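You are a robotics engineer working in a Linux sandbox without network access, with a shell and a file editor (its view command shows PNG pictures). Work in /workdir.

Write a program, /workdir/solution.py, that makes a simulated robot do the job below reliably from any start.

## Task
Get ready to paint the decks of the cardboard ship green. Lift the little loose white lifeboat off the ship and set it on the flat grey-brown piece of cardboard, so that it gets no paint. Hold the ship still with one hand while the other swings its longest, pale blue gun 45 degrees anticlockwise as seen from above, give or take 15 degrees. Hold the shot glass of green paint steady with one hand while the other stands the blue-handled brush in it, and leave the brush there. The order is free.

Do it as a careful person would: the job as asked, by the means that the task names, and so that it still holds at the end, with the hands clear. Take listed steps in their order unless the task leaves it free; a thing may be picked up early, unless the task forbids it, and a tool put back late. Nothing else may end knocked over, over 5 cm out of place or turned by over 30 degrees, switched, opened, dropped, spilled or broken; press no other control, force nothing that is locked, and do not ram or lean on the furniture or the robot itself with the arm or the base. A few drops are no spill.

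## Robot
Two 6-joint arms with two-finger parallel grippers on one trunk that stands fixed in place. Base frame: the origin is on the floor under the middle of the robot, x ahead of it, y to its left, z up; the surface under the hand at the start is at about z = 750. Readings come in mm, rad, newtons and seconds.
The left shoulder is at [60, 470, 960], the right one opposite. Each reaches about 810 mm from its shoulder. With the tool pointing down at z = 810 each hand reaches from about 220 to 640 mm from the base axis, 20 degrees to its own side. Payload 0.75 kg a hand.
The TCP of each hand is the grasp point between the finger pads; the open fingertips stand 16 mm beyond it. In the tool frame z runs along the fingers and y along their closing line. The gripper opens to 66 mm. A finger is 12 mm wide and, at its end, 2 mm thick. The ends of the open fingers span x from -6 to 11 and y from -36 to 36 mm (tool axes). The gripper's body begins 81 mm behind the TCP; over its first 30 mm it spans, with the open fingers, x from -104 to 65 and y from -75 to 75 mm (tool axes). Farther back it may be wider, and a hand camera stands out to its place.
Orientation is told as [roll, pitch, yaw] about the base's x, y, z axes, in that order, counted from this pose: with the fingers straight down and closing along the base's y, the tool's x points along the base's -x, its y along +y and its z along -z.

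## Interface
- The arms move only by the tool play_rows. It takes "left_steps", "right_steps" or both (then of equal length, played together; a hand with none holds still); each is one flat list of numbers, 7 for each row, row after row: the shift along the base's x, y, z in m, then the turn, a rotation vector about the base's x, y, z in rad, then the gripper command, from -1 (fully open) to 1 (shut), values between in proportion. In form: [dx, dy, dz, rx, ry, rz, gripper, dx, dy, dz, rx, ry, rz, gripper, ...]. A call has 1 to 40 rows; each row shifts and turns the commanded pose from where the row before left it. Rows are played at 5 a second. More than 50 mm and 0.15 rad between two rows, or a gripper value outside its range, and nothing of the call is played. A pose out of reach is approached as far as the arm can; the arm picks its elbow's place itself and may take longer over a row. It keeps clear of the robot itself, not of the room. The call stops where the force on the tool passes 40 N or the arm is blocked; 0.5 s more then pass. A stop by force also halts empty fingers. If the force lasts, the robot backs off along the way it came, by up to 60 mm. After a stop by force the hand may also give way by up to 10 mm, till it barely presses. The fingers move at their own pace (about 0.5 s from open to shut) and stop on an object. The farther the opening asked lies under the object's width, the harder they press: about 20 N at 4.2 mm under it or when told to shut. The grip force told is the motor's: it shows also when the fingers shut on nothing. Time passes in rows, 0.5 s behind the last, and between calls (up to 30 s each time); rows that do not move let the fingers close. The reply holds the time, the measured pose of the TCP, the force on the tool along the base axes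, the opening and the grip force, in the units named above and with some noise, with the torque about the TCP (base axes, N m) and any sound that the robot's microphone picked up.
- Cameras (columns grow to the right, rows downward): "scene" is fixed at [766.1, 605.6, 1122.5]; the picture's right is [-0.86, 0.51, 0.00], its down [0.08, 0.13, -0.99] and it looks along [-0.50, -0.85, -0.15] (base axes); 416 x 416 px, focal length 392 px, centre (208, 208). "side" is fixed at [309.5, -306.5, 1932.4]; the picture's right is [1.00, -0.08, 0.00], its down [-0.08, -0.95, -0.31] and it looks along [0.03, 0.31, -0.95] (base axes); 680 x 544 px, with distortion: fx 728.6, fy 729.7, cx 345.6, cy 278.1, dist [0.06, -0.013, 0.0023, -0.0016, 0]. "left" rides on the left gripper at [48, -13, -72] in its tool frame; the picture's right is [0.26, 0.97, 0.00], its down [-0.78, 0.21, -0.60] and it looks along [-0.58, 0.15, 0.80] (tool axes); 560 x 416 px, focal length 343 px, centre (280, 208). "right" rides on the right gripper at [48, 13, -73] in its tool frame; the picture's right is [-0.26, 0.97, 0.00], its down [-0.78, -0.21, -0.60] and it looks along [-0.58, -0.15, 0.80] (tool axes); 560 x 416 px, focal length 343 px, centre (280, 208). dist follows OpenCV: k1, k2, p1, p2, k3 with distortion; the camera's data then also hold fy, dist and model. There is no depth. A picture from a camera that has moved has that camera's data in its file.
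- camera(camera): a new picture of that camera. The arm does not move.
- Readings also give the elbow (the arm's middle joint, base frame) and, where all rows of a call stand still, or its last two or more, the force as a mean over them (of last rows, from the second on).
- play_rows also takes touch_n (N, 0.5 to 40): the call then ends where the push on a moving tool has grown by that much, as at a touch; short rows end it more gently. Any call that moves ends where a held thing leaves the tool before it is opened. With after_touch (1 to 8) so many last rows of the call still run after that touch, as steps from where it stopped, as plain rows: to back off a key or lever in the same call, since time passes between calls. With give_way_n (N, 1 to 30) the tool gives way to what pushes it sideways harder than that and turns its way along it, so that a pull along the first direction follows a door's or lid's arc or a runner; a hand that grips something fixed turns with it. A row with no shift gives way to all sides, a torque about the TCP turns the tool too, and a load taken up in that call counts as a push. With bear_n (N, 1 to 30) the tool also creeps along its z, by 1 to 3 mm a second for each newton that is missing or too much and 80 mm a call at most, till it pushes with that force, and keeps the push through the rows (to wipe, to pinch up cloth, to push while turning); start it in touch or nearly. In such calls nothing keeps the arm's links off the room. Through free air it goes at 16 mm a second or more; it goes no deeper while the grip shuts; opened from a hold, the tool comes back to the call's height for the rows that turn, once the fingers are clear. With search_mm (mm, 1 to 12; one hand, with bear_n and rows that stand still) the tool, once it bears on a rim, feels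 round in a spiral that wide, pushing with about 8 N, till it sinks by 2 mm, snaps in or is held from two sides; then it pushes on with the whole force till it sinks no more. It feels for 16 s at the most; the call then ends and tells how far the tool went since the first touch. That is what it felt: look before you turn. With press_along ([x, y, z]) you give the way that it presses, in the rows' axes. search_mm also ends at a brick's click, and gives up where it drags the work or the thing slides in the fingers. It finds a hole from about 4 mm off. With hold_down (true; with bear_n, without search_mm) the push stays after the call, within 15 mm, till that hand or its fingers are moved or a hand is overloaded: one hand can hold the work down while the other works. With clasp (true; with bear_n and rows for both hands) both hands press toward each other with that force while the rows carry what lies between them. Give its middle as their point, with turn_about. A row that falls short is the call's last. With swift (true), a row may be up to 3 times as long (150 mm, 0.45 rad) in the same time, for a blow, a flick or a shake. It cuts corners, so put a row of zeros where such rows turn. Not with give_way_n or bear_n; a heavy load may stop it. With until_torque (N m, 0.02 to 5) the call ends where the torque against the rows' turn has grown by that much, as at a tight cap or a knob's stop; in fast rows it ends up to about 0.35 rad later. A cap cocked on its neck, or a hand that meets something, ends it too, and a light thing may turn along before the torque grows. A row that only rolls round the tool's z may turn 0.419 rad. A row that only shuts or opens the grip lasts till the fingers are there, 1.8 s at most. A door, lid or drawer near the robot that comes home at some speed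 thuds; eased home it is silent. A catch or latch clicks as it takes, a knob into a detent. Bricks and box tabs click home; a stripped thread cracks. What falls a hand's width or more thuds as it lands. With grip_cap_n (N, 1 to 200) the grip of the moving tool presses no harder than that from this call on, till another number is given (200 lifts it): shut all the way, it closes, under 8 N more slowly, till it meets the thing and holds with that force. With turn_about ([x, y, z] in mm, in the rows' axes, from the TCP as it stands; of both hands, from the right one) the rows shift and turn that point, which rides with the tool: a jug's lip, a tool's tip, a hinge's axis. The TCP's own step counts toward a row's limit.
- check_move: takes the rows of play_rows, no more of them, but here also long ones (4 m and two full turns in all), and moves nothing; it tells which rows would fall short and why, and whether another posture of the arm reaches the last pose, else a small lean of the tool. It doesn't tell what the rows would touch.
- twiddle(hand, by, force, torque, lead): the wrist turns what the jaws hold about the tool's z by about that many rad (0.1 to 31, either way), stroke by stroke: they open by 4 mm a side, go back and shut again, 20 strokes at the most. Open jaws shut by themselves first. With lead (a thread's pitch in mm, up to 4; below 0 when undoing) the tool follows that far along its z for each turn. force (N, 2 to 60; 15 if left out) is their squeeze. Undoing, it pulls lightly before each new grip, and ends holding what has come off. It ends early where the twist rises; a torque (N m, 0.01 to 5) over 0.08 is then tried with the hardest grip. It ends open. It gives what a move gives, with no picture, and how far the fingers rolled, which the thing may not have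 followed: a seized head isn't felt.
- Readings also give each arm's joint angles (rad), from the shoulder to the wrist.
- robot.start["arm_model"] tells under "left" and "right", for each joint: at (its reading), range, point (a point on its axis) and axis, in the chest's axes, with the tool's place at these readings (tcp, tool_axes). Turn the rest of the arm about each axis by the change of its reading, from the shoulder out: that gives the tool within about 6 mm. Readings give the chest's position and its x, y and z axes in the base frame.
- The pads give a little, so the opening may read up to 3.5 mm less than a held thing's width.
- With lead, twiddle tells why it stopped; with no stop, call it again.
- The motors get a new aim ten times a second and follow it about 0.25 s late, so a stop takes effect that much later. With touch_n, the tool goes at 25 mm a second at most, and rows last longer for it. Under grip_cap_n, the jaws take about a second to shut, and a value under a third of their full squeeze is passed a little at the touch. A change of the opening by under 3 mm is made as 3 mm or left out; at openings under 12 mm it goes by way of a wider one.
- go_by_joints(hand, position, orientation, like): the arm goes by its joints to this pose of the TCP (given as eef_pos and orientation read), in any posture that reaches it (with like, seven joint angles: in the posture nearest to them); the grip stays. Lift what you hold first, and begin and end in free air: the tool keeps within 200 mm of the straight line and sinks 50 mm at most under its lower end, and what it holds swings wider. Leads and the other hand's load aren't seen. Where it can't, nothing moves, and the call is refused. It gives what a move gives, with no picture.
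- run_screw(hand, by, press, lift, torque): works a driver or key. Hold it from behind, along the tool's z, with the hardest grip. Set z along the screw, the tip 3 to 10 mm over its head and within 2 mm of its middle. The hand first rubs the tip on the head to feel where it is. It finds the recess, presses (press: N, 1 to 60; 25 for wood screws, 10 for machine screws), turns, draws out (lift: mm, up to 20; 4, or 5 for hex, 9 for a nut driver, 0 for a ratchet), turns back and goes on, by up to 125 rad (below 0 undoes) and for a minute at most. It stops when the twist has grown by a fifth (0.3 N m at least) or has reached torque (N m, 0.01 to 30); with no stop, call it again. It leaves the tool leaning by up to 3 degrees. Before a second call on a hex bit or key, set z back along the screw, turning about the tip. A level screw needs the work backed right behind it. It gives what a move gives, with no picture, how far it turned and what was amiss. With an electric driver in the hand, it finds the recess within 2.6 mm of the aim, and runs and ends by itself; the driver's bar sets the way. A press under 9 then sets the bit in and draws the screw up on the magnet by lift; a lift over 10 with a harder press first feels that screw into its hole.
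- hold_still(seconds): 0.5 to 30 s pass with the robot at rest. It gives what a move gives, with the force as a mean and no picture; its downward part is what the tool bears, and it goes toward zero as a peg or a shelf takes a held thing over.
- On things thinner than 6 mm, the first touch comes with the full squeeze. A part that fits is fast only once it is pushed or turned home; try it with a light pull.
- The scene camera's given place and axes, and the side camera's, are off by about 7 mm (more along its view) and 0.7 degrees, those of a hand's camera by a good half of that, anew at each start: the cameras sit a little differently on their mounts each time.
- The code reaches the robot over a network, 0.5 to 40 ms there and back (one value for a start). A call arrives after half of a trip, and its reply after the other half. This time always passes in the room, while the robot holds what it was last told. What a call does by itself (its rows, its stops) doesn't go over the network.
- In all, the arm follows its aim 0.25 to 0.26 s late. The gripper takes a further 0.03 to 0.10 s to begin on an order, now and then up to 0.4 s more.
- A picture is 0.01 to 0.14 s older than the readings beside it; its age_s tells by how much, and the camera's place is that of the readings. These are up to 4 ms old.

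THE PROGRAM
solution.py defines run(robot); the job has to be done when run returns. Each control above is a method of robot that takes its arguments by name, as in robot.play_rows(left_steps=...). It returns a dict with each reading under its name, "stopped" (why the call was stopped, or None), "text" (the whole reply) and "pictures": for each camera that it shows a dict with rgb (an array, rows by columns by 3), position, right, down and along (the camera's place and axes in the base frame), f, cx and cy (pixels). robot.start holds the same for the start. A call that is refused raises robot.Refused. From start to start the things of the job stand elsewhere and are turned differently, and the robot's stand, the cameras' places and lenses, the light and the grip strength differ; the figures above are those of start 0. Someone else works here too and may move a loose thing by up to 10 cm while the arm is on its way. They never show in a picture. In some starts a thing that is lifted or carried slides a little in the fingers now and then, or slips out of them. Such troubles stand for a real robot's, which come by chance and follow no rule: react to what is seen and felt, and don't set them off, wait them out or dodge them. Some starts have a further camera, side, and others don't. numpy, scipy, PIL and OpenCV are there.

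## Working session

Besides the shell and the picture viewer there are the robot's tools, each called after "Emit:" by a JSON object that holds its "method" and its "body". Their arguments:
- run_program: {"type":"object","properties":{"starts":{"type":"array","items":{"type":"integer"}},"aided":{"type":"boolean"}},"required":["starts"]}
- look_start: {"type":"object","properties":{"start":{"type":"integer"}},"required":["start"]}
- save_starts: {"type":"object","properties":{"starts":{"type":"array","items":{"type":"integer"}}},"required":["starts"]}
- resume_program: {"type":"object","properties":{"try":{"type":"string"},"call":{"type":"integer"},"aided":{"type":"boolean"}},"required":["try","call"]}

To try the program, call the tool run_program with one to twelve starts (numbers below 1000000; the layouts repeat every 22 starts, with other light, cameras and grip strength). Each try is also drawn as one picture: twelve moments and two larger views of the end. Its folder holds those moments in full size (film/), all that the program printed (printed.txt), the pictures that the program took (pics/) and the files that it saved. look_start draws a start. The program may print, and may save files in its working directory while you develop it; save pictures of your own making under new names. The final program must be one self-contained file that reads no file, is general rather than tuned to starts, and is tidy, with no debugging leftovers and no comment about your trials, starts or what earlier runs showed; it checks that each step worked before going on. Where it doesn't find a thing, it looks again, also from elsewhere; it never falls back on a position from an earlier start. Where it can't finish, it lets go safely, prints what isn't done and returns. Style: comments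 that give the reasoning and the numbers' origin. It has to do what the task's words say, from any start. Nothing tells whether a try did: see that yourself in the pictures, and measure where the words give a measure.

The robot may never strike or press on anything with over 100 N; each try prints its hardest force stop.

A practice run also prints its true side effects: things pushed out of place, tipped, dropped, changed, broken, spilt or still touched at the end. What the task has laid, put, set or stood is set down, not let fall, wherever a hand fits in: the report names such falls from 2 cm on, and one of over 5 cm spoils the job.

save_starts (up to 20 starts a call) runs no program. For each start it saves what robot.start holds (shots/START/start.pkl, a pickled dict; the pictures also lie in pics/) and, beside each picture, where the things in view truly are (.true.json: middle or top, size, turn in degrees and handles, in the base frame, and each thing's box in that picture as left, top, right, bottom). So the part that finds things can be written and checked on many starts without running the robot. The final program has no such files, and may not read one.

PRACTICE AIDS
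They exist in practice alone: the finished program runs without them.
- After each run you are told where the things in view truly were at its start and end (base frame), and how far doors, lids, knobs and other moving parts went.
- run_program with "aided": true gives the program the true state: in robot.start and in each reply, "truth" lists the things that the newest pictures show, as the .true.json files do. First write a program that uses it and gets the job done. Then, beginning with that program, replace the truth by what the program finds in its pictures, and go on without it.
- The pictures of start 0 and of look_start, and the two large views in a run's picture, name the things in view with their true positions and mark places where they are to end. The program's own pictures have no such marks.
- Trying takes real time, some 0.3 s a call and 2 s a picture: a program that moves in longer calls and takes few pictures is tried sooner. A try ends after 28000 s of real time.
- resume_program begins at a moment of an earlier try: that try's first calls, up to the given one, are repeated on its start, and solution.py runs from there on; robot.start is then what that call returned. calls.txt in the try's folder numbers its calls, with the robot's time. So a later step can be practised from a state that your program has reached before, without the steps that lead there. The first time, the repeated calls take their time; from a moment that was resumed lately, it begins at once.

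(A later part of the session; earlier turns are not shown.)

```bash
cd /workdir && wc -l src/* && cat src/a_geometry.py src/b_views.py
```

```text
  157 src/a_geometry.py
  376 src/b_views.py
  227 src/c_things.py
   71 src/d_room.py
  187 src/e_arm.py
  148 src/f_search.py
  375 src/g_job.py
 1541 total
import copy
import itertools
from collections import namedtuple

import cv2
import numpy as np
from scipy.ndimage import map_coordinates
from scipy.optimize import least_squares
from scipy.spatial.transform import Rotation


class Trouble(Exception):
    """A step did not work; the text says what was seen or felt."""


# --------------------------------------------------------------------------------------
# Geometry. Lengths are in mm and angles in rad, in the base frame unless said otherwise.
# --------------------------------------------------------------------------------------

DEG = np.pi / 180
UP = np.array([0.0, 0.0, 1.0])
TOOL_DOWN = np.diag([-1.0, 1.0, -1.0])  # the tool's axes at orientation [0, 0, 0]


def unit(v):
    return np.asarray(v, float) / np.linalg.norm(v)


def turn(vector):
    """Rotation matrix of a rotation vector."""
    return cv2.Rodrigues(np.asarray(vector, float))[0]


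def turn_vector(matrix):
    return Rotation.from_matrix(matrix).as_rotvec()


def about_y(angle):
    c, s = np.cos(angle), np.sin(angle)
    return np.array([[c, 0, s], [0, 1, 0], [-s, 0, c]])


def about_z(angle):
    c, s = np.cos(angle), np.sin(angle)
    return np.array([[c, -s, 0], [s, c, 0], [0, 0, 1]])


def level(azimuth):
    """Horizontal unit vector."""
    return np.array([np.cos(azimuth), np.sin(azimuth), 0.0])


def azimuth_of(v):
    return np.arctan2(v[1], v[0])


def wrap(angle):
    return (angle + np.pi) % (2 * np.pi) - np.pi


def aim(azimuth, tilt, roll=0.0):
    """Tool axes for fingers that lean by tilt from straight down toward azimuth. Without
    roll they close level, and the hand's camera is on the low, near side."""
    return about_z(azimuth) @ about_y(-tilt) @ about_z(roll) @ TOOL_DOWN


class Pose(namedtuple("Pose", "p R")):
    """Origin and axes of a frame."""

    def to_base(self, points):
        return np.asarray(points, float) @ self.R.T + self.p

    def to_own(self, points):
        return (np.asarray(points, float) - self.p) @ self.R

    def carry(self, own):
        """The pose in the base frame of a frame that is fixed in this one."""
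        return Pose(self.to_base(own.p), self.R @ own.R)

    def relate(self, other):
        """The pose of another frame in this one."""
        return Pose(self.to_own(other.p), self.R.T @ other.R)

    def shifted(self, by):
        return Pose(self.p + by, self.R)

    def toward(self, other, share):
        return Pose(self.p + share * (other.p - self.p),
                    turn(share * turn_vector(other.R @ self.R.T)) @ self.R)

    def apart(self, other):
        """Distance and angle between two poses."""
        return np.linalg.norm(other.p - self.p), np.linalg.norm(turn_vector(other.R @ self.R.T))


def pose_with(own_point, base_point, axes):
    """The pose with these axes that brings a point of its own to a point of the base frame."""
    return Pose(np.asarray(base_point, float) - axes @ own_point, axes)


JOINTS = [0, 1, 3, 4, 5, 6]  # of the seven readings, the third belongs to no joint


class Chain:
    """An arm's kinematics: waist, shoulder, elbow and a spherical wrist (roll, pitch, roll)."""

    def __init__(self, start, hand):
        model = start["arm_model"][hand]
        points = np.array(model["point"])[JOINTS]
        at = np.array(model["at"])[JOINTS]
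        mirror = np.sign(model["axis"][0][2])
        upper = points[2] - points[1]
        self.signs = np.array([mirror, 1, 1, mirror, 1, mirror])
        self.limits = np.array(model["range"])[JOINTS]
        self.shoulder = points[1] + np.round(start["chest position"])
        self.upper = np.linalg.norm(upper)
        self.crank = np.arctan2(upper @ level(mirror * at[0]), upper[2]) - at[1]
        self.fore = np.linalg.norm(points[4] - points[2])
        self.hand = np.linalg.norm(model["tcp"] - points[4])

    def links(self, joints):
        """The tool's pose, and a point and the axis of every joint."""
        q = joints * self.signs
        waist = about_z(q[0])
        elbow = self.shoulder + self.upper * (waist @ about_y(q[1] + self.crank))[:, 2]
        fore = waist @ about_y(q[1] + q[2]) @ about_z(q[3])
        wrist = elbow + self.fore * fore[:, 2]
        tool = fore @ about_y(q[4]) @ about_z(q[5])
        points = np.array([self.shoulder, self.shoulder, elbow, wrist, wrist, wrist])
        axes = np.array([UP, waist[:, 1], waist[:, 1], fore[:, 2], fore[:, 1], tool[:, 2]])
        return Pose(wrist + self.hand * tool[:, 2], tool), points, axes * self.signs[:, None]

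    def pose(self, joints):
        return self.links(joints)[0]

    def solve(self, pose):
        """Joint angles with the wrist bent the way it is at the start; None if out of reach."""
        reach = pose.p - self.hand * pose.R[:, 2] - self.shoulder
        cosine = (reach @ reach - self.upper ** 2 - self.fore ** 2) / (2 * self.upper * self.fore)
        if abs(cosine) >= 1:
            return None
        bend, waist = np.arccos(cosine), azimuth_of(reach)
        upper = (np.arctan2(np.hypot(*reach[:2]), reach[2])
                 - np.arctan2(self.fore * np.sin(bend), self.upper + self.fore * cosine))
        rest = (about_z(waist) @ about_y(upper + bend)).T @ pose.R
        return self.signs * [waist, upper - self.crank, bend + self.crank,
                             np.arctan2(rest[1, 2], rest[0, 2]), np.arccos(np.clip(rest[2, 2], -1, 1)),
                             np.arctan2(rest[2, 1], -rest[2, 0])]

    def ease(self, joints):
        """How far (rad) a posture is from the joints' stops and from a straight elbow or wrist.
        The margins cover the joints' offsets (to 6 degrees in the wrist) and their commands' lead."""
        if joints is None:
            return -np.inf
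        stops = np.minimum(joints - self.limits[:, 0], self.limits[:, 1] - joints)
        stops -= [0.08, 0.045, 0.06, 0.13, 0.13, 0.13]
        return min(stops.min(), joints[2] - self.crank - 0.3, joints[4] - 0.3)


# --------------------------------------------------------------------------------------
# Pictures of the hand cameras, and self-calibration.
#
# The fingertips and cameras lie degrees away from where the motors say, far too much for a
# boat 10 mm high. Nearly all of it is a constant offset of each joint and of each camera on
# its mount. The fingers in the picture give the mount. The table's grain and scratches give
# the joints' offsets: a spot must lie at the same place from whichever posture it is seen.
# --------------------------------------------------------------------------------------

TABLE = 750.0  # told height of the table; the calibration refines it
FULL_GAP = 66.0
TIP = np.array([3.8, 0.0, 16.0])  # middle of the fingers' ends, tool frame
# A finger's outline as its camera sees it (tool frame, y counted from the inner face): the
# edge on the far side, the end, the ridge on the near side. Measured in calibrated pictures.
FINGER_OUTLINE = np.array([[-11.3, 2.5, -14], [-1.4, 0, 16], [9.0, 0, 16], [15.1, 13.2, -14]])
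# Ranges of View.tints. Over twelve lightings and 24 cameras, bare cardboard lay at
# (-0.08, -0.33), white cardboard at (-0.22, -0.46), both within 0.06, green paint at
# (under -0.65, -0.2 to 0), and the brush's handle under -1 in green/blue.
SHADES = {
    "wood": [(-0.16, 0.2), (-0.17, 0.3), (-1.7, 9)],
    "pale": [(-0.42, 0.08), (-0.68, -0.2), (-1.0, 9)],
    "white": [(-0.42, -0.14), (-0.68, -0.37), (-0.7, 9)],
    "green": [(-9, -0.45), (-0.4, 0.5), (-9, 9)],
    "blue": [(-9, 9), (-9, -0.9), (-9, 9)],
}


def finger_outlines(gap):
    return [(FINGER_OUTLINE + [0, gap / 2, 0]) * [1, side, 1] for side in (-1, 1)]


def blur(image, sigma):
    return cv2.GaussianBlur(image, (0, 0), sigma)


def sample(image, pixels):
    """The image, interpolated at an array of (column, row) pairs."""
    if image.ndim == 3:
        return np.stack([sample(image[..., k], pixels) for k in range(image.shape[2])], -1)
    return map_coordinates(image, [pixels[..., 1], pixels[..., 0]], order=1, mode="nearest")


class Patch:
    """A level grid of square cells; columns run along x and rows along y."""

    def __init__(self, low, high, cell=1.0):
        self.low, self.cell = np.array(low[:2], float), cell
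        self.size = tuple(int(n) for n in np.ceil((np.array(high[:2]) - self.low) / cell))

    def places(self, cells, z):
        cells = np.asarray(cells, float)
        return np.concatenate([self.low + cells * self.cell, np.full(cells.shape[:-1] + (1,), z)], -1)


class View:
    """A picture of a hand's camera with the joint readings that go with it."""

    def __init__(self, hand, picture, joints, gap):
        self.hand, self.joints, self.gap = hand, joints, gap
        self.rgb = picture["rgb"]
        # Pixel centres have whole numbers here, hence the half pixel.
        self.focal, self.centre = picture["f"], np.array([picture["cx"], picture["cy"]]) - 0.5
        self.told = Pose(np.array(picture["position"]), Rotation.from_matrix(
            np.c_[picture["right"], picture["down"], picture["along"]]).as_matrix())
        self.slack = np.zeros(6)  # what the arm's model leaves unexplained: a shift and a turn
        self.camera = self.told
        self.free = np.ones(self.rgb.shape[:2], np.uint8)  # 0 where the fingers hide the room
        # In logarithms, light and shade only add the same to all three colours, and a
        # camera's colour cast only adds a constant to each.
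        self.log = np.log(self.rgb.astype(np.float32) + 6)
        self.wood = np.zeros(3, np.float32)  # the table's colour in this camera

    def pixels(self, points, camera=None):
        own = (camera or self.camera).to_own(points)
        return own[..., :2] / np.maximum(own[..., 2:], 1e-3) * self.focal + self.centre

    def seen_by(self, frame):
        """The same view, with its camera's pose counted in another frame."""
        view = copy.copy(self)
        view.camera = frame.relate(self.camera)
        return view

    def sees(self, points):
        """Which points lie in the picture and are not behind a finger."""
        u = np.round(self.pixels(points))
        inside = ((u >= 2) & (u < np.array(self.free.shape[::-1]) - 2)).all(-1)
        u = np.where(inside[..., None], u, 0).astype(int)
        return inside & (self.free[u[..., 1], u[..., 0]] > 0)

    def mask_fingers(self, mount):
        for outline in finger_outlines(self.gap):
            u = self.pixels(outline, mount)
            corners = [u[1] + 900 * unit(u[0] - u[1]), u[1], u[2], u[2] + 900 * unit(u[3] - u[2])]
            cv2.fillPoly(self.free, [np.round(corners).astype(np.int32)], 0)
        self.free = cv2.erode(self.free, np.ones((9, 9), np.uint8))

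    def from_above(self, image, patch, z):
        """The image redrawn on a patch at height z; 0 where the picture does not reach."""
        to_base = np.array([[patch.cell, 0, patch.low[0]], [0, patch.cell, patch.low[1]], [0, 0, z]])
        to_base[:, 2] -= self.camera.p
        lens = np.array([[self.focal, 0, self.centre[0]], [0, self.focal, self.centre[1]], [0, 0, 1]])
        to_pixels = lens @ self.camera.R.T @ to_base
        redrawn = cv2.warpPerspective(image, to_pixels, patch.size,
                                      flags=cv2.INTER_LINEAR | cv2.WARP_INVERSE_MAP)
        rows, columns = np.ogrid[:patch.size[1], :patch.size[0]]
        redrawn[to_pixels[2, 0] * columns + to_pixels[2, 1] * rows + to_pixels[2, 2] <= 0] = 0
        return redrawn

    def seen_from_above(self, patch, z, coarsest=2.6):
        """The patch's cells that the picture shows with pixels of at most that many mm."""
        rows, columns = np.ogrid[:patch.size[1], :patch.size[0]]
        x, y = patch.low[0] + columns * patch.cell, patch.low[1] + rows * patch.cell
        eye = self.camera.p
        far2 = (x - eye[0]) ** 2 + (y - eye[1]) ** 2 + (z - eye[2]) ** 2
        sharp = far2 < coarsest * self.focal * (eye[2] - z)
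        return (self.from_above(self.free.astype(np.float32), patch, z) > 0.99) & sharp

    def tints(self, sigma):
        """Log red/green, green/blue and brightness, each counted from the table's. The first
        two depend neither on the light's strength nor on the camera's colour cast."""
        red, green, blue = cv2.split(blur(self.log, sigma) - self.wood)
        return red - green, green - blue, green

    def shade(self, name):
        """From 0 to 1, how well each pixel fits one of the SHADES."""
        fit = 1.0
        for tint, (low, high) in zip(self.tints(0.8), SHADES[name]):
            fit = np.minimum(fit, np.minimum(tint - low, high - tint) / 0.08 + 0.5)
        return np.maximum(fit, 0)

    def edge_field(self, sigma):
        """Cosine and sine of twice the edges' angle, and 1; all three times a strength that is
        full for any edge well over the grain (0.02 a pixel), and smoothed over sigma pixels."""
        smooth = blur(self.log, 0.8)
        dx, dy = (cv2.Sobel(smooth, -1, k, 1 - k, scale=1 / 8) for k in (1, 0))
        xx, yy, xy = (dx * dx).mean(2), (dy * dy).mean(2), (dx * dy).mean(2)
        field = np.dstack([yy - xx, -2 * xy, xx + yy]) * (self.free / (xx + yy + 0.02 ** 2))[..., None]
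        return blur(field.astype(np.float32), sigma)


WORK_AREA = Patch((160, -520), (800, 330))


class Grain:
    """The table's fine texture in one view, seen from above and evened out in contrast."""
    HALF = 20  # half the side of a matched square: it holds a few scratches or specks

    def __init__(self, view, z):
        self.view, self.z, self.camera = view, z, view.camera
        bare = cv2.morphologyEx((view.shade("wood") > 0.5).astype(np.uint8), cv2.MORPH_CLOSE, np.ones((7, 7)))
        bare = cv2.erode(bare, np.ones((9, 9)))
        mask = view.seen_from_above(WORK_AREA, z)
        mask = (mask & (view.from_above(bare.astype(np.float32), WORK_AREA, z) > 0.99)).astype(np.float32)
        grey = view.from_above(blur(view.log.mean(2), 0.5), WORK_AREA, z)

        def mean(image, sigma):
            return blur(image * mask, sigma) / (blur(mask, sigma) + 1e-4)

        fine = (mean(grey, 0.9) - mean(grey, 3.5)) * mask
        fine -= 0.8 * cv2.blur(fine, (1, 31)) * mask  # long streaks of grain match anywhere along y
        self.image = np.clip(fine / (np.sqrt(mean(fine ** 2, 12)) + 1e-3), -4, 4)
        self.cover = cv2.blur(mask, (2 * self.HALF, 2 * self.HALF))

    def overlap(self, other):
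        return np.count_nonzero((self.cover[::10, ::10] > 0.8) & (other.cover[::10, ::10] > 0.8))

    def rays(self, cells):
        return self.camera.to_own(WORK_AREA.places(cells, self.z))

    def match(self, other, reach):
        """Rays of both cameras to the same spots, sought within reach; None if too few agree."""
        h, edge, pairs = self.HALF, self.HALF + reach, []
        for y in range(edge, self.image.shape[0] - edge, 22):
            for x in range(edge, self.image.shape[1] - edge, 22):
                if self.cover[y, x] < 0.8 or other.cover[y, x] < 0.6:
                    continue
                fit = cv2.matchTemplate(other.image[y - edge:y + edge + 1, x - edge:x + edge + 1] + 1e-3,
                                        self.image[y - h:y + h + 1, x - h:x + h + 1], cv2.TM_CCORR_NORMED)
                _, best, _, (i, j) = cv2.minMaxLoc(fit)
                if 0.25 < best < 1 and 0 < i < 2 * reach and 0 < j < 2 * reach:
                    pairs.append([x, y, x + i - reach + peak_shift(fit[j, i - 1:i + 2]),
                                  y + j - reach + peak_shift(fit[j - 1:j + 2, i])])
        if len(pairs) < 9:
            return None
        pairs = np.array(pairs)
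        _, agree = cv2.findHomography(pairs[:, :2], pairs[:, 2:], cv2.RANSAC, 0.5 + reach / 30)
        if agree is None or agree.sum() < max(9, 0.25 * len(pairs)):
            return None
        pairs = pairs[agree.ravel() > 0]
        return self.rays(pairs[:, :2]), other.rays(pairs[:, 2:])


def peak_shift(three):
    """Where the parabola through three values peaks, counted from the middle one."""
    return (three[0] - three[2]) / (2 * (three[0] + three[2] - 2 * three[1]) - 1e-9)


def nudged(pose, twist, about=None):
    """The pose shifted by twist[:3] and turned by twist[3:] about a point (its origin if none)."""
    about = pose.p if about is None else about
    spin = turn(twist[3:])
    return Pose(about + spin @ (pose.p - about) + twist[:3], spin @ pose.R)


def mount_from_fingers(views, chain):
    """The camera's pose in the tool frame, from the open fingers' outline against the table."""
    view = views[0]
    tool = chain.pose(view.joints)
    told = Pose(tool.to_own(view.told.p), tool.R.T @ view.told.R)
    # The fingers stay put while the room moves behind them, so they alone stay dark.
    red = blur(np.percentile([v.log[..., 0] for v in views], 75, axis=0).astype(np.float32), 0.6)
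    red = np.exp(red)
    edges = [(outline[k], outline[k + 1], outline.mean(0))
             for outline in finger_outlines(FULL_GAP) for k in range(3)]
    spread = np.array([5.0] * 3 + [0.4 * DEG] * 3)  # as told for the hand cameras
    twist = np.zeros(6)
    for reach in (45, 25, 10, 4):
        mount, found = nudged(told, twist), []
        steps = np.arange(-reach, reach + 0.1, 0.25)
        for a, b, middle in edges:
            u = view.pixels(np.linspace(a, b, 14)[2:-2], mount)
            normal = unit(u[-1] - u[0])[::-1] * [-1, 1]
            normal *= np.sign(normal @ (u[0] - view.pixels(middle, mount)))
            profile = sample(red, u[:, None] + steps[:, None] * normal)
            rise = profile[:, 6:] - profile[:, :-6]
            found.append(u + steps[3:-3][rise.argmax(1)][:, None] * normal)

        def misfit(x):
            gaps = []
            for (a, b, _), points in zip(edges, found):
                u = view.pixels([a, b], nudged(told, x))
                gaps.append((points - u[0]) @ (unit(u[1] - u[0])[::-1] * [-1, 1]))
            return np.r_[np.concatenate(gaps) / (reach / 4), x / spread]

        fit = least_squares(misfit, twist, loss="cauchy", x_scale=spread)
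        twist = fit.x
    if np.median(np.abs(fit.fun[:-6])) > 1:
        raise Trouble(f"the {view.hand} camera does not show its fingers clearly")
    return nudged(told, twist)


class Calibration:
    """Joint offsets, camera mounts and the table's height, fitted to all views so far."""
    # Expected sizes: the joints' offsets (mostly in the wrist), then a shift of the mount and
    # its turn about the fingertips (the fingers have fixed all but that turn).
    ARM_SPREAD = np.r_[np.array([1.5, 1, 1, 4, 3, 3]) * DEG, [0.3] * 3, [0.3 * DEG] * 3]
    # The joints are read to 0.001 rad, which leaves each view this much play of its own.
    VIEW_SPREAD = np.r_[[0.4] * 3, [0.06 * DEG] * 3]
    TABLE_SPREAD = 2.0
    MATCH_SPREAD = 0.4

    def __init__(self, chains):
        self.chains = chains
        self.errors = {hand: np.zeros(12) for hand in chains}
        self.mounts, self.wood = {}, {}
        self.table = TABLE
        self.views, self.grains, self.links = [], {}, {}

    def offsets(self, hand):
        return self.errors[hand][:6]

    def mount(self, hand):
        return nudged(self.mounts[hand], self.errors[hand][6:], TIP)

    def place(self, view):
        """Sets the view's camera; returns how it moves (shift, turn) with the arm's 12 errors."""
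        tool, points, axes = self.chains[view.hand].links(view.joints + self.offsets(view.hand))
        mount = self.mount(view.hand)
        view.camera = nudged(Pose(tool.to_base(mount.p), tool.R @ mount.R), view.slack)
        pivots = np.r_[points, [tool.to_base(TIP)] * 3]
        axes = np.r_[axes, tool.R.T]
        turns = np.c_[np.cross(axes, view.camera.p - pivots), axes]
        return np.r_[turns[:6], np.c_[tool.R.T, np.zeros((3, 3))], turns[6:]].T

    def tool_in(self, view):
        """Where the tool truly was when the view was taken."""
        mount = self.mount(view.hand)
        axes = view.camera.R @ mount.R.T
        return pose_with(mount.p, view.camera.p, axes)

    def start(self, views):
        """Calibrates from scratch; the search narrows as the offsets become known."""
        self.views = list(views)
        for hand, chain in self.chains.items():
            own = [view for view in views if view.hand == hand]
            self.mounts[hand] = mount_from_fingers(own, chain)
            for view in own:
                view.mask_fingers(self.mount(hand))
                self.place(view)
            # The things cover little of the work area, so its median colour is the table's.
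            self.wood[hand] = np.median(np.concatenate(
                [view.from_above(view.log, WORK_AREA, TABLE)[view.seen_from_above(WORK_AREA, TABLE, 1.5)]
                 for view in own]), 0)
            for view in own:
                view.wood = self.wood[hand]
        for reach in (45, 25, 8, 3):
            self.grains = {view: Grain(view, self.table) for view in views}
            self.links = {}
            for a, b in itertools.combinations(views, 2):
                self.link(a, b, reach)
            self.adjust(reach / 8)

    def add(self, view):
        """Places a later view by the arm's model and refines both by the table in it."""
        view.wood = self.wood[view.hand]
        view.mask_fingers(self.mount(view.hand))
        self.place(view)
        grain = Grain(view, self.table)
        best = sorted(self.grains, key=lambda other: -grain.overlap(self.grains[other]))[:6]
        self.grains[view] = grain
        if sum(self.link(view, other, 7) for other in best):
            self.views.append(view)
            self.adjust(self.MATCH_SPREAD)
        else:
            del self.grains[view]

    def link(self, a, b, reach):
        rays = self.grains[a].match(self.grains[b], reach)
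        if rays is not None:
            self.links[a, b] = rays
        return rays is not None

    def landing(self, view, rays):
        """Where rays meet the table, and how that moves with the camera and the table's height."""
        arms = rays @ view.camera.R.T
        arms *= (self.table - view.camera.p[2]) / arms[:, 2:]
        slope = arms[:, :2] / arms[:, 2:]
        by_shift = np.concatenate([np.tile(np.eye(2), (len(rays), 1, 1)), -slope[..., None]], 2)
        by_turn = np.cross(arms[:, None], by_shift)
        return view.camera.p[:2] + arms[:, :2], np.concatenate([by_shift, by_turn], 2), slope

    def adjust(self, tolerance):
        """Gauss-Newton on all links; matches that miss by more than the tolerance count less."""
        hands, count = list(self.chains), len(self.views)
        first = {view: 6 * k for k, view in enumerate(self.views)}
        spread = np.r_[np.tile(self.VIEW_SPREAD, count), self.TABLE_SPREAD,
                       np.tile(self.ARM_SPREAD, len(hands))]
        size = 6 * count + 1
        for round_ in range(8 if tolerance > self.MATCH_SPREAD else 3):
            chain_rule = np.eye(size, len(spread))
            for view, k in first.items():
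                column = size + 12 * hands.index(view.hand)
                chain_rule[k:k + 6, column:column + 12] = self.place(view)
            normal, gradient = np.zeros((size, size)), np.zeros(size)
            soft = max(self.MATCH_SPREAD, tolerance * 4 * 0.5 ** round_)
            for (a, b), (rays_a, rays_b) in self.links.items():
                spot_a, move_a, slope_a = self.landing(a, rays_a)
                spot_b, move_b, slope_b = self.landing(b, rays_b)
                miss = spot_a - spot_b
                weight = (soft ** 2 + (miss ** 2).sum(1))[:, None] ** -0.5
                move = np.concatenate([move_a, -move_b, (slope_a - slope_b)[..., None]], 2)
                move = (move * weight[..., None]).reshape(-1, 13)
                index = np.r_[first[a]:first[a] + 6, first[b]:first[b] + 6, size - 1]
                normal[np.ix_(index, index)] += move.T @ move
                gradient[index] += move.T @ (miss * weight).ravel()
            x = np.concatenate([v.slack for v in self.views] + [[self.table - TABLE]]
                               + [self.errors[hand] for hand in hands])
            normal = chain_rule.T @ normal @ chain_rule + np.diag(spread ** -2)
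            x -= np.linalg.solve(normal, chain_rule.T @ gradient + x / spread ** 2)
            self.table = TABLE + x[size - 1]
            for k, hand in enumerate(hands):
                self.errors[hand] = x[size + 12 * k:size + 12 * k + 12]
            for view, k in first.items():
                view.slack = x[k:k + 6]
        for view in self.views:
            self.place(view)
        self.doubt = np.linalg.inv(normal)[size:, size:]

    def uncertainty(self, hand, joints):
        """Standard deviation (mm) of the fingertips' place in that posture."""
        tool, points, axes = self.chains[hand].links(joints)
        move = np.cross(axes, tool.to_base(TIP) - points).T
        k = 12 * list(self.chains).index(hand)
        return np.sqrt(np.trace(move @ self.doubt[k:k + 6, k:k + 6] @ move.T))
```

```bash
cd /workdir && cat src/c_things.py src/d_room.py
```

```text
# --------------------------------------------------------------------------------------
# Finding things: roughly by their colours, then finely by their edges.
#
# A thing's own frame stands on what the thing stands on, with x toward its bow or bristles
# and z up. All sizes were measured in calibrated close-ups.
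# --------------------------------------------------------------------------------------

def rectangle(x0, x1, y0, y1):
    return np.mgrid[x0:x1:0.5, y0:y1:0.5].reshape(2, -1).T + 0.25


def ring(inner, outer):
    points = rectangle(-outer, outer, -outer, outer)
    radius = np.linalg.norm(points, axis=1)
    return points[(inner <= radius) & (radius <= outer)]


def border(half_x, half_y, width):
    points = rectangle(-half_x - width, half_x + width, -half_y - width, half_y + width)
    return points[(np.abs(points) > [half_x, half_y]).any(1)]


def mirrored(line):
    return [line, np.array(line) * [1, -1, 1]]


def standing(x, y, z, yaw):
    return Pose(np.array([x, y, z], float), about_z(yaw))


def heading(pose):
    return azimuth_of(pose.R[:, 0])


class Colours:
    """Level areas of a thing: (shade, height, points, weight). A negative weight marks where
    the shade must not be. Seen from above at the right height, all views agree on them.
    A cell counts for a pose or against it; one that no view shows counts neither way."""

    def __init__(self, *areas):
        self.areas = areas
        self.radius = max(np.linalg.norm(points, axis=1).max() for _, _, points, _ in areas)
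        self.weight = sum(abs(weight) for *_, weight in areas)

    def spot(self, views, centre, reach, yaws, cell):
        """The best pose within reach (x, y) of the centre, and its fit, which is 1 at best."""
        half = int(self.radius / cell) + 1
        extent = np.array(reach) + half * cell
        patch = Patch(centre[:2] - extent, centre[:2] + extent + cell, cell)
        maps = {}
        for shade, z in {area[:2] for area in self.areas}:
            total = count = 0
            for view in views:
                seen = view.seen_from_above(patch, centre[2] + z, 3.5)
                if seen.any():
                    image = 2 * blur(view.shade(shade), cell / 2) - 1
                    total, count = total + seen * view.from_above(image, patch, centre[2] + z), count + seen
            maps[shade, z] = (np.zeros(patch.size[::-1]) + total / np.maximum(count, 1)).astype(np.float32)
        bins = (np.arange(-half, half + 2) - 0.5) * cell
        best = None, -np.inf
        for yaw in yaws:
            kernels = dict.fromkeys(maps, 0)
            for shade, z, points, weight in self.areas:
                x, y = about_z(yaw)[:2, :2] @ points[::1 + int(cell ** 2)].T
                kernels[shade, z] += weight / self.weight / len(x) * np.histogram2d(y, x, (bins, bins))[0]
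            fits = sum(cv2.matchTemplate(maps[key], kernels[key].astype(np.float32), cv2.TM_CCORR)
                       for key in maps)
            _, fit, _, place = cv2.minMaxLoc(fits)
            if fit > best[1]:
                best = standing(*patch.places(np.add(place, half), centre[2]), yaw), fit
        return best


class Lines:
    """Points along lines of a thing, to be laid over pictures. A subclass says what shows there."""

    def __init__(self, lines, spacing):
        points, ways, owners = [], [], []
        for owner, line in enumerate(lines):
            for a, b in zip(np.array(line[:-1], float), line[1:]):
                count = max(1, round(np.linalg.norm(b - a) / spacing))
                points += [a + (b - a) * (k + 0.5) / count for k in range(count)]
                ways += [unit(b - a)] * count
                owners += [owner] * count
        self.points, self.ways, self.owners = np.array(points), np.array(ways), np.array(owners)
        self.radius = np.sqrt((self.points[:, :2] ** 2).sum(1).mean())

    def laid(self, view, origins, axes, radii=0.0):
        """For each of the origins: the points' pixels, the lines' angles there, and pixels per mm.
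        Of a rod with some radius, the camera sees the near side."""
        points, ways = origins + self.points @ axes.T, self.ways @ axes.T
        near = np.cross(np.cross(ways, view.camera.p - points.mean(0)), ways)
        points = points + near * (radii / np.linalg.norm(near, axis=1))[:, None]
        u = view.pixels(points)
        way = view.pixels(points + ways) - u
        depth = np.maximum(view.camera.to_own(points)[..., 2], 1)
        return u, np.arctan2(way[..., 1], way[..., 0]), view.focal / depth

    def fits(self, views, pose, shifts, turns, step):
        """For each turn and shift from the pose, how much of the lines the views show (0 to 1)."""
        total, count = np.zeros((len(turns), len(shifts))), 0
        for view in views:
            points = pose.to_base(self.points)
            seen = points[view.sees(points)]
            if len(seen) < 0.1 * len(points):
                continue
            count += max(len(seen), 0.5 * len(points))
            field = self.field(view, step, view.focal / np.linalg.norm(seen - view.camera.p, axis=1).mean())
            for k, angle in enumerate(turns):
                total[k] += self.shown(view, field, pose.p + shifts[:, None], pose.R @ about_z(angle))
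        return total / max(count, 1)

    def fit(self, views, pose, reach=(0, 0), swing=0.0, step=0.3):
        """The best pose within reach (along its own x and y) and swing (about its own z) of the
        given one, on ever finer grids; and its fit."""
        reach, free = np.array(reach, float), np.array([*reach, swing]) > 0
        while True:
            x, y, turns = (size * np.arange(-np.ceil(limit / size), np.ceil(limit / size) + 1) for
                           limit, size in zip([*reach, swing], [step, step, step / self.radius]))
            shifts = np.array(list(itertools.product(x, y, [0]))) @ pose.R.T
            fits = self.fits(views, pose, shifts, turns, step)
            k, j = np.unravel_index(fits.argmax(), fits.shape)
            if fits.max() > 0:
                pose = Pose(pose.p + shifts[j], pose.R @ about_z(turns[k]))
            if step < 0.4:
                return pose, fits.max()
            reach, swing, step = step * free[:2], step / self.radius * free[2], step / 2


def lookup(field, pixels):
    return cv2.remap(field, pixels.astype(np.float32), None, cv2.INTER_LINEAR)


class Edges(Lines):
    """Polylines along a thing's edges and, if given, points at which its surface is plain."""

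    def __init__(self, lines, spacing, plain=()):
        super().__init__(lines, spacing)
        self.plain = np.array(plain)

    def field(self, view, step, scale):
        return view.edge_field(max(0.5, 0.4 * step * scale))

    def shown(self, view, field, origins, axes):
        u, angle, _ = self.laid(view, origins, axes)
        found = lookup(field, u)
        total = (found[..., 0] * np.cos(2 * angle) + found[..., 1] * np.sin(2 * angle)).sum(1)
        if len(self.plain):
            total -= len(self.points) * lookup(field, view.pixels(origins + self.plain @ axes.T))[..., 2].mean(1)
        return total


class Rods(Lines):
    """Rods that are lower in a tint than what lies on either side, whatever that is: (from, to,
    width, which tint, typical contrast, weight). A negative weight marks where such a rod has ended."""

    def __init__(self, *rods):
        super().__init__([rod[:2] for rod in rods], 2)
        self.width, self.tint, self.contrast, self.weight = np.array([rod[2:] for rod in rods])[self.owners].T

    def field(self, view, step, scale):
        return np.dstack(view.tints(max(0.6, scale * max(0.4 * step, 0.15 * self.width.min())))[:2])

    def shown(self, view, field, origins, axes):
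        u, angle, scale = self.laid(view, origins, axes, np.where(self.tint, self.width / 2, 1.5))
        aside = (self.width * scale)[..., None] * np.dstack([-np.sin(angle), np.cos(angle)])
        found = np.array([lookup(field, u + share * aside) for share in (-0.8, -0.15, 0.15, 0.8)])
        found = np.where(self.tint, found[..., 1], found[..., 0])
        depth = np.minimum(found[0], found[3]) - (found[1] + found[2]) / 2
        return np.tanh(np.maximum(depth, 0) / self.contrast) @ self.weight


DECK = 50.0  # height of the aft deck, where the lifeboat lies
SHIP_COLOURS = Colours(("pale", DECK, rectangle(-200, -110, -26, 26), 0.35),
                       ("pale", DECK, rectangle(105, 160, -15, 15), 0.25),
                       ("green", 100, rectangle(-15, 42, 0, 24), 0.4),
                       ("pale", DECK, rectangle(-240, -215, -30, 30), -0.15),
                       ("pale", DECK, rectangle(-200, -130, 42, 60), -0.15),
                       ("pale", DECK, rectangle(-200, -130, -60, -42), -0.15))
SHIP_EDGES = Edges([
    [(-104, 30.4, 50), (-203, 28.2, 52)], [(-104, -29.3, 51), (-203, -32.2, 49)],  # aft rails
    [(-199.1, -30, 53), (-210.1, 29.5, 56)],
    [(-100.4, -29, 52), (-101.1, 29, 52)],  # foot of the deckhouse
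    [(-24.2, 15.7, 75), (-18.3, 9.8, 145)], [(-24.7, -12.8, 75), (-21.2, -7.6, 145)],  # tower
    [(3.2, 12.8, 103), (0.1, 10.8, 145)], [(-24, 14.3, 146), (3, 13, 144)],
    [(-17, 26.2, 105), (31, 29.8, 101.5), (34.4, 31.5, 72)],  # bridge
    [(33.2, -27.2, 101), (5, -26.4, 103)], [(42.6, 15, 101), (42.1, -20, 100.4)],
    [(-10, 28.8, 86.4), (35, 32.1, 86)],
    [(90, -26.4, 45.4), (132, -25.6, 47.6)], [(90, 34.6, 44.7), (132, 33.9, 48.3)],  # foredeck
    [(-123.4, 40, 2.5), (-124, 66, 2.5)], [(-120, 70, 2.5), (-92, 70.3, 2.5)],  # feet
    [(56, 70.5, 3), (84, 71.5, 2.5)],
], 4)

# The gun's frame stands under its pivot. The barrel is 4.3 mm thick and rises by 12 degrees.
GUN_PIVOT = np.array([70.5, 3.4, 0.0])


def barrel(radius):
    return np.array([radius, 0, 95.3 + 0.208 * radius])


RED_GREEN, GREEN_BLUE = 0, 1
BARREL = Rods((barrel(14), barrel(73), 4.4, RED_GREEN, 0.12, 1))
BOAT_EDGES = Edges(mirrored([(23.5, 0, 10), (13, 8, 10), (-20.5, 8, 10), (-22, 0, 10)]), 2,
                   plain=list(itertools.product(range(-15, 10, 3), (-3.5, 0, 3.5), [10])))
BOAT_COLOURS = Colours(("white", 8, rectangle(-20, 18, -6, 6), 1), ("white", 8, border(28, 14, 8), -1))
PANEL = 2.0  # its thickness
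PANEL_COLOURS = Colours(("pale", PANEL, rectangle(-75, 75, -45, 45), 1), ("pale", PANEL, border(77, 47, 15), -0.7))
BRUSH_COLOURS = Colours(("blue", 4, rectangle(-125, 76, -2.5, 2.5), 0.7),
                        ("green", 4, rectangle(92, 126, -4, 4), 0.3),
                        ("blue", 4, rectangle(78, 100, -4, 4), -0.2),
                        ("green", 4, rectangle(128, 140, -4, 4), -0.1),
                        ("blue", 4, rectangle(-125, 76, 7, 12), -0.4),
                        ("blue", 4, rectangle(-125, 76, -12, -7), -0.4))
# Along the brush: blue handle from -127 to 76, steel ferrule, green bristles from 92 to 126.
# The rods lie on the x axis, so that they also serve for the brush in the air.
BRUSH_AXIS, BRUSH_TIP = 3.6, np.array([126.0, 0, 0])
BRISTLE_ROD = ((94, 0, 0), (124, 0, 0), 9, RED_GREEN, 0.7, 1)
BRISTLES = Rods(BRISTLE_ROD)
BRUSH_RODS = Rods(((-40, 0, 0), (76, 0, 0), 7.2, GREEN_BLUE, 0.9, 1), ((76, 0, 0), (88, 0, 0), 7.2, GREEN_BLUE, 0.9, -1),
                  BRISTLE_ROD, ((126, 0, 0), (136, 0, 0), 9, RED_GREEN, 0.7, -1))
HELD_BRUSH_RODS = Rods(((30, 0, 0), (76, 0, 0), 7.2, GREEN_BLUE, 0.9, 1), ((76, 0, 0), (88, 0, 0), 7.2, GREEN_BLUE, 0.9, -1),
                       BRISTLE_ROD, ((126, 0, 0), (136, 0, 0), 9, RED_GREEN, 0.7, -1))
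GLASS_COLOURS = Colours(("green", 20, ring(0, 16), 1), ("green", 20, ring(25, 36), -1.3))
GLASS_EDGES = Edges([[20.3 * level(angle) + 50 * UP for angle in np.linspace(0, 2 * np.pi, 37)]], 4)


# --------------------------------------------------------------------------------------
# Keeping clear: the things are boxes (x, y and z from and to, in their own frames) and the
# arms are spheres (x, y, z, radius).
# --------------------------------------------------------------------------------------

BOXES = {
    "table": [(-2000, 2000, -2000, 2000, -500, 0)],
    "stand": [(-500, 168, -900, 900, 0, 86)],  # the plate that the arms stand on
    "ship": [(-212, 211, -33, 35, 0, DECK), (-124, -88, -71, 71, 0, 5), (52, 88, -71, 71, 0, 5),
             (-101, 100, -34, 36, 0, 88), (-18, 45, -29, 33, 0, 105),  # deckhouses, bridge
             (-122, -100, -23, -17, 73, 83), (-122, -100, 11, 18, 73, 83),  # small aft guns
             (-26, 4, -12, 14, 0, 143), (-31, 10, -15, 17, 143, 210),  # tower, mast and flag
             (-700, -310, -250, 150, 0, 52), (-700, -330, -250, -20, 0, 90)],  # sponge, pots and jar astern
    "gun": [(-10, 76, -4, 4, 92, 114)],
    "glass": [(-22, 22, -15, 15, 0, 50), (-15, 15, -22, 22, 0, 50)],
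    "brush": [(-127, 126, -5, 5, -4, 4)],
}


def hand_spheres(gap):
    """The gripper in its tool frame, from its told size and from pictures. The radii hold a
    margin that grows from nothing at the fingertips to about 6 mm at the body."""
    finger = np.array([(-0.4, 1, 15, 1), (8, 1, 15, 1), (-1, 2, 4, 4.5), (7, 3, 4, 5), (-5, 4, -14, 8),
                       (8, 7, -14, 9), (0, 8, -35, 20), (0, 8, -60, 25)]) + [0, gap / 2, 0, 0]
    body = [(0, y, -92, 33) for y in (-52, -18, 18, 52)]  # the fingers' rail
    body += [(57, 13, -92, 20), (57, -13, -92, 20), (-55, 0, -118, 28), (-92, 0, -125, 38)]  # cameras and bracket
    body += [(0, 0, z, 46) for z in (-130, -165, -200)]  # motor and wrist
    return np.r_[finger, finger * [1, -1, 1, 1], body]


def rod(a, b, radius, count):
    return np.c_[np.linspace(a, b, count), np.full(count, radius)]


def moved(spheres, pose):
    return np.c_[pose.to_base(spheres[:, :3]), spheres[:, 3]]


def gap_between(these, those):
    return (np.linalg.norm(these[:, None, :3] - those[:, :3], axis=2) - these[:, 3:] - those[:, 3]).min()


class Room(dict):
    """The pose of each thing by name, as it was last seen."""

    def clearance(self, spheres, without=()):
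        least = np.inf
        for name, pose in self.items():
            if name in BOXES and name not in without:
                boxes, own = np.array(BOXES[name]), pose.to_own(spheres[:, :3])[:, None]
                outside = np.maximum(boxes[:, 0::2] - own, own - boxes[:, 1::2])
                distance = np.linalg.norm(np.maximum(outside, 0), axis=2) + np.minimum(outside.max(2), 0)
                least = min(least, (distance.min(1) - spheres[:, 3]).min())
        return least


def best_of(options, leeway, what):
    """The first option that has leeway (mm) to spare; else the one that lacks least, as long
    as the margins in the spheres cover that."""
    best, most = None, -5
    for option in options:
        spare = leeway(option)
        if spare >= 0:
            return option
        if spare > most:
            best, most = option, spare
    if best is None:
        raise Trouble(f"there is no room {what}")
    return best
```

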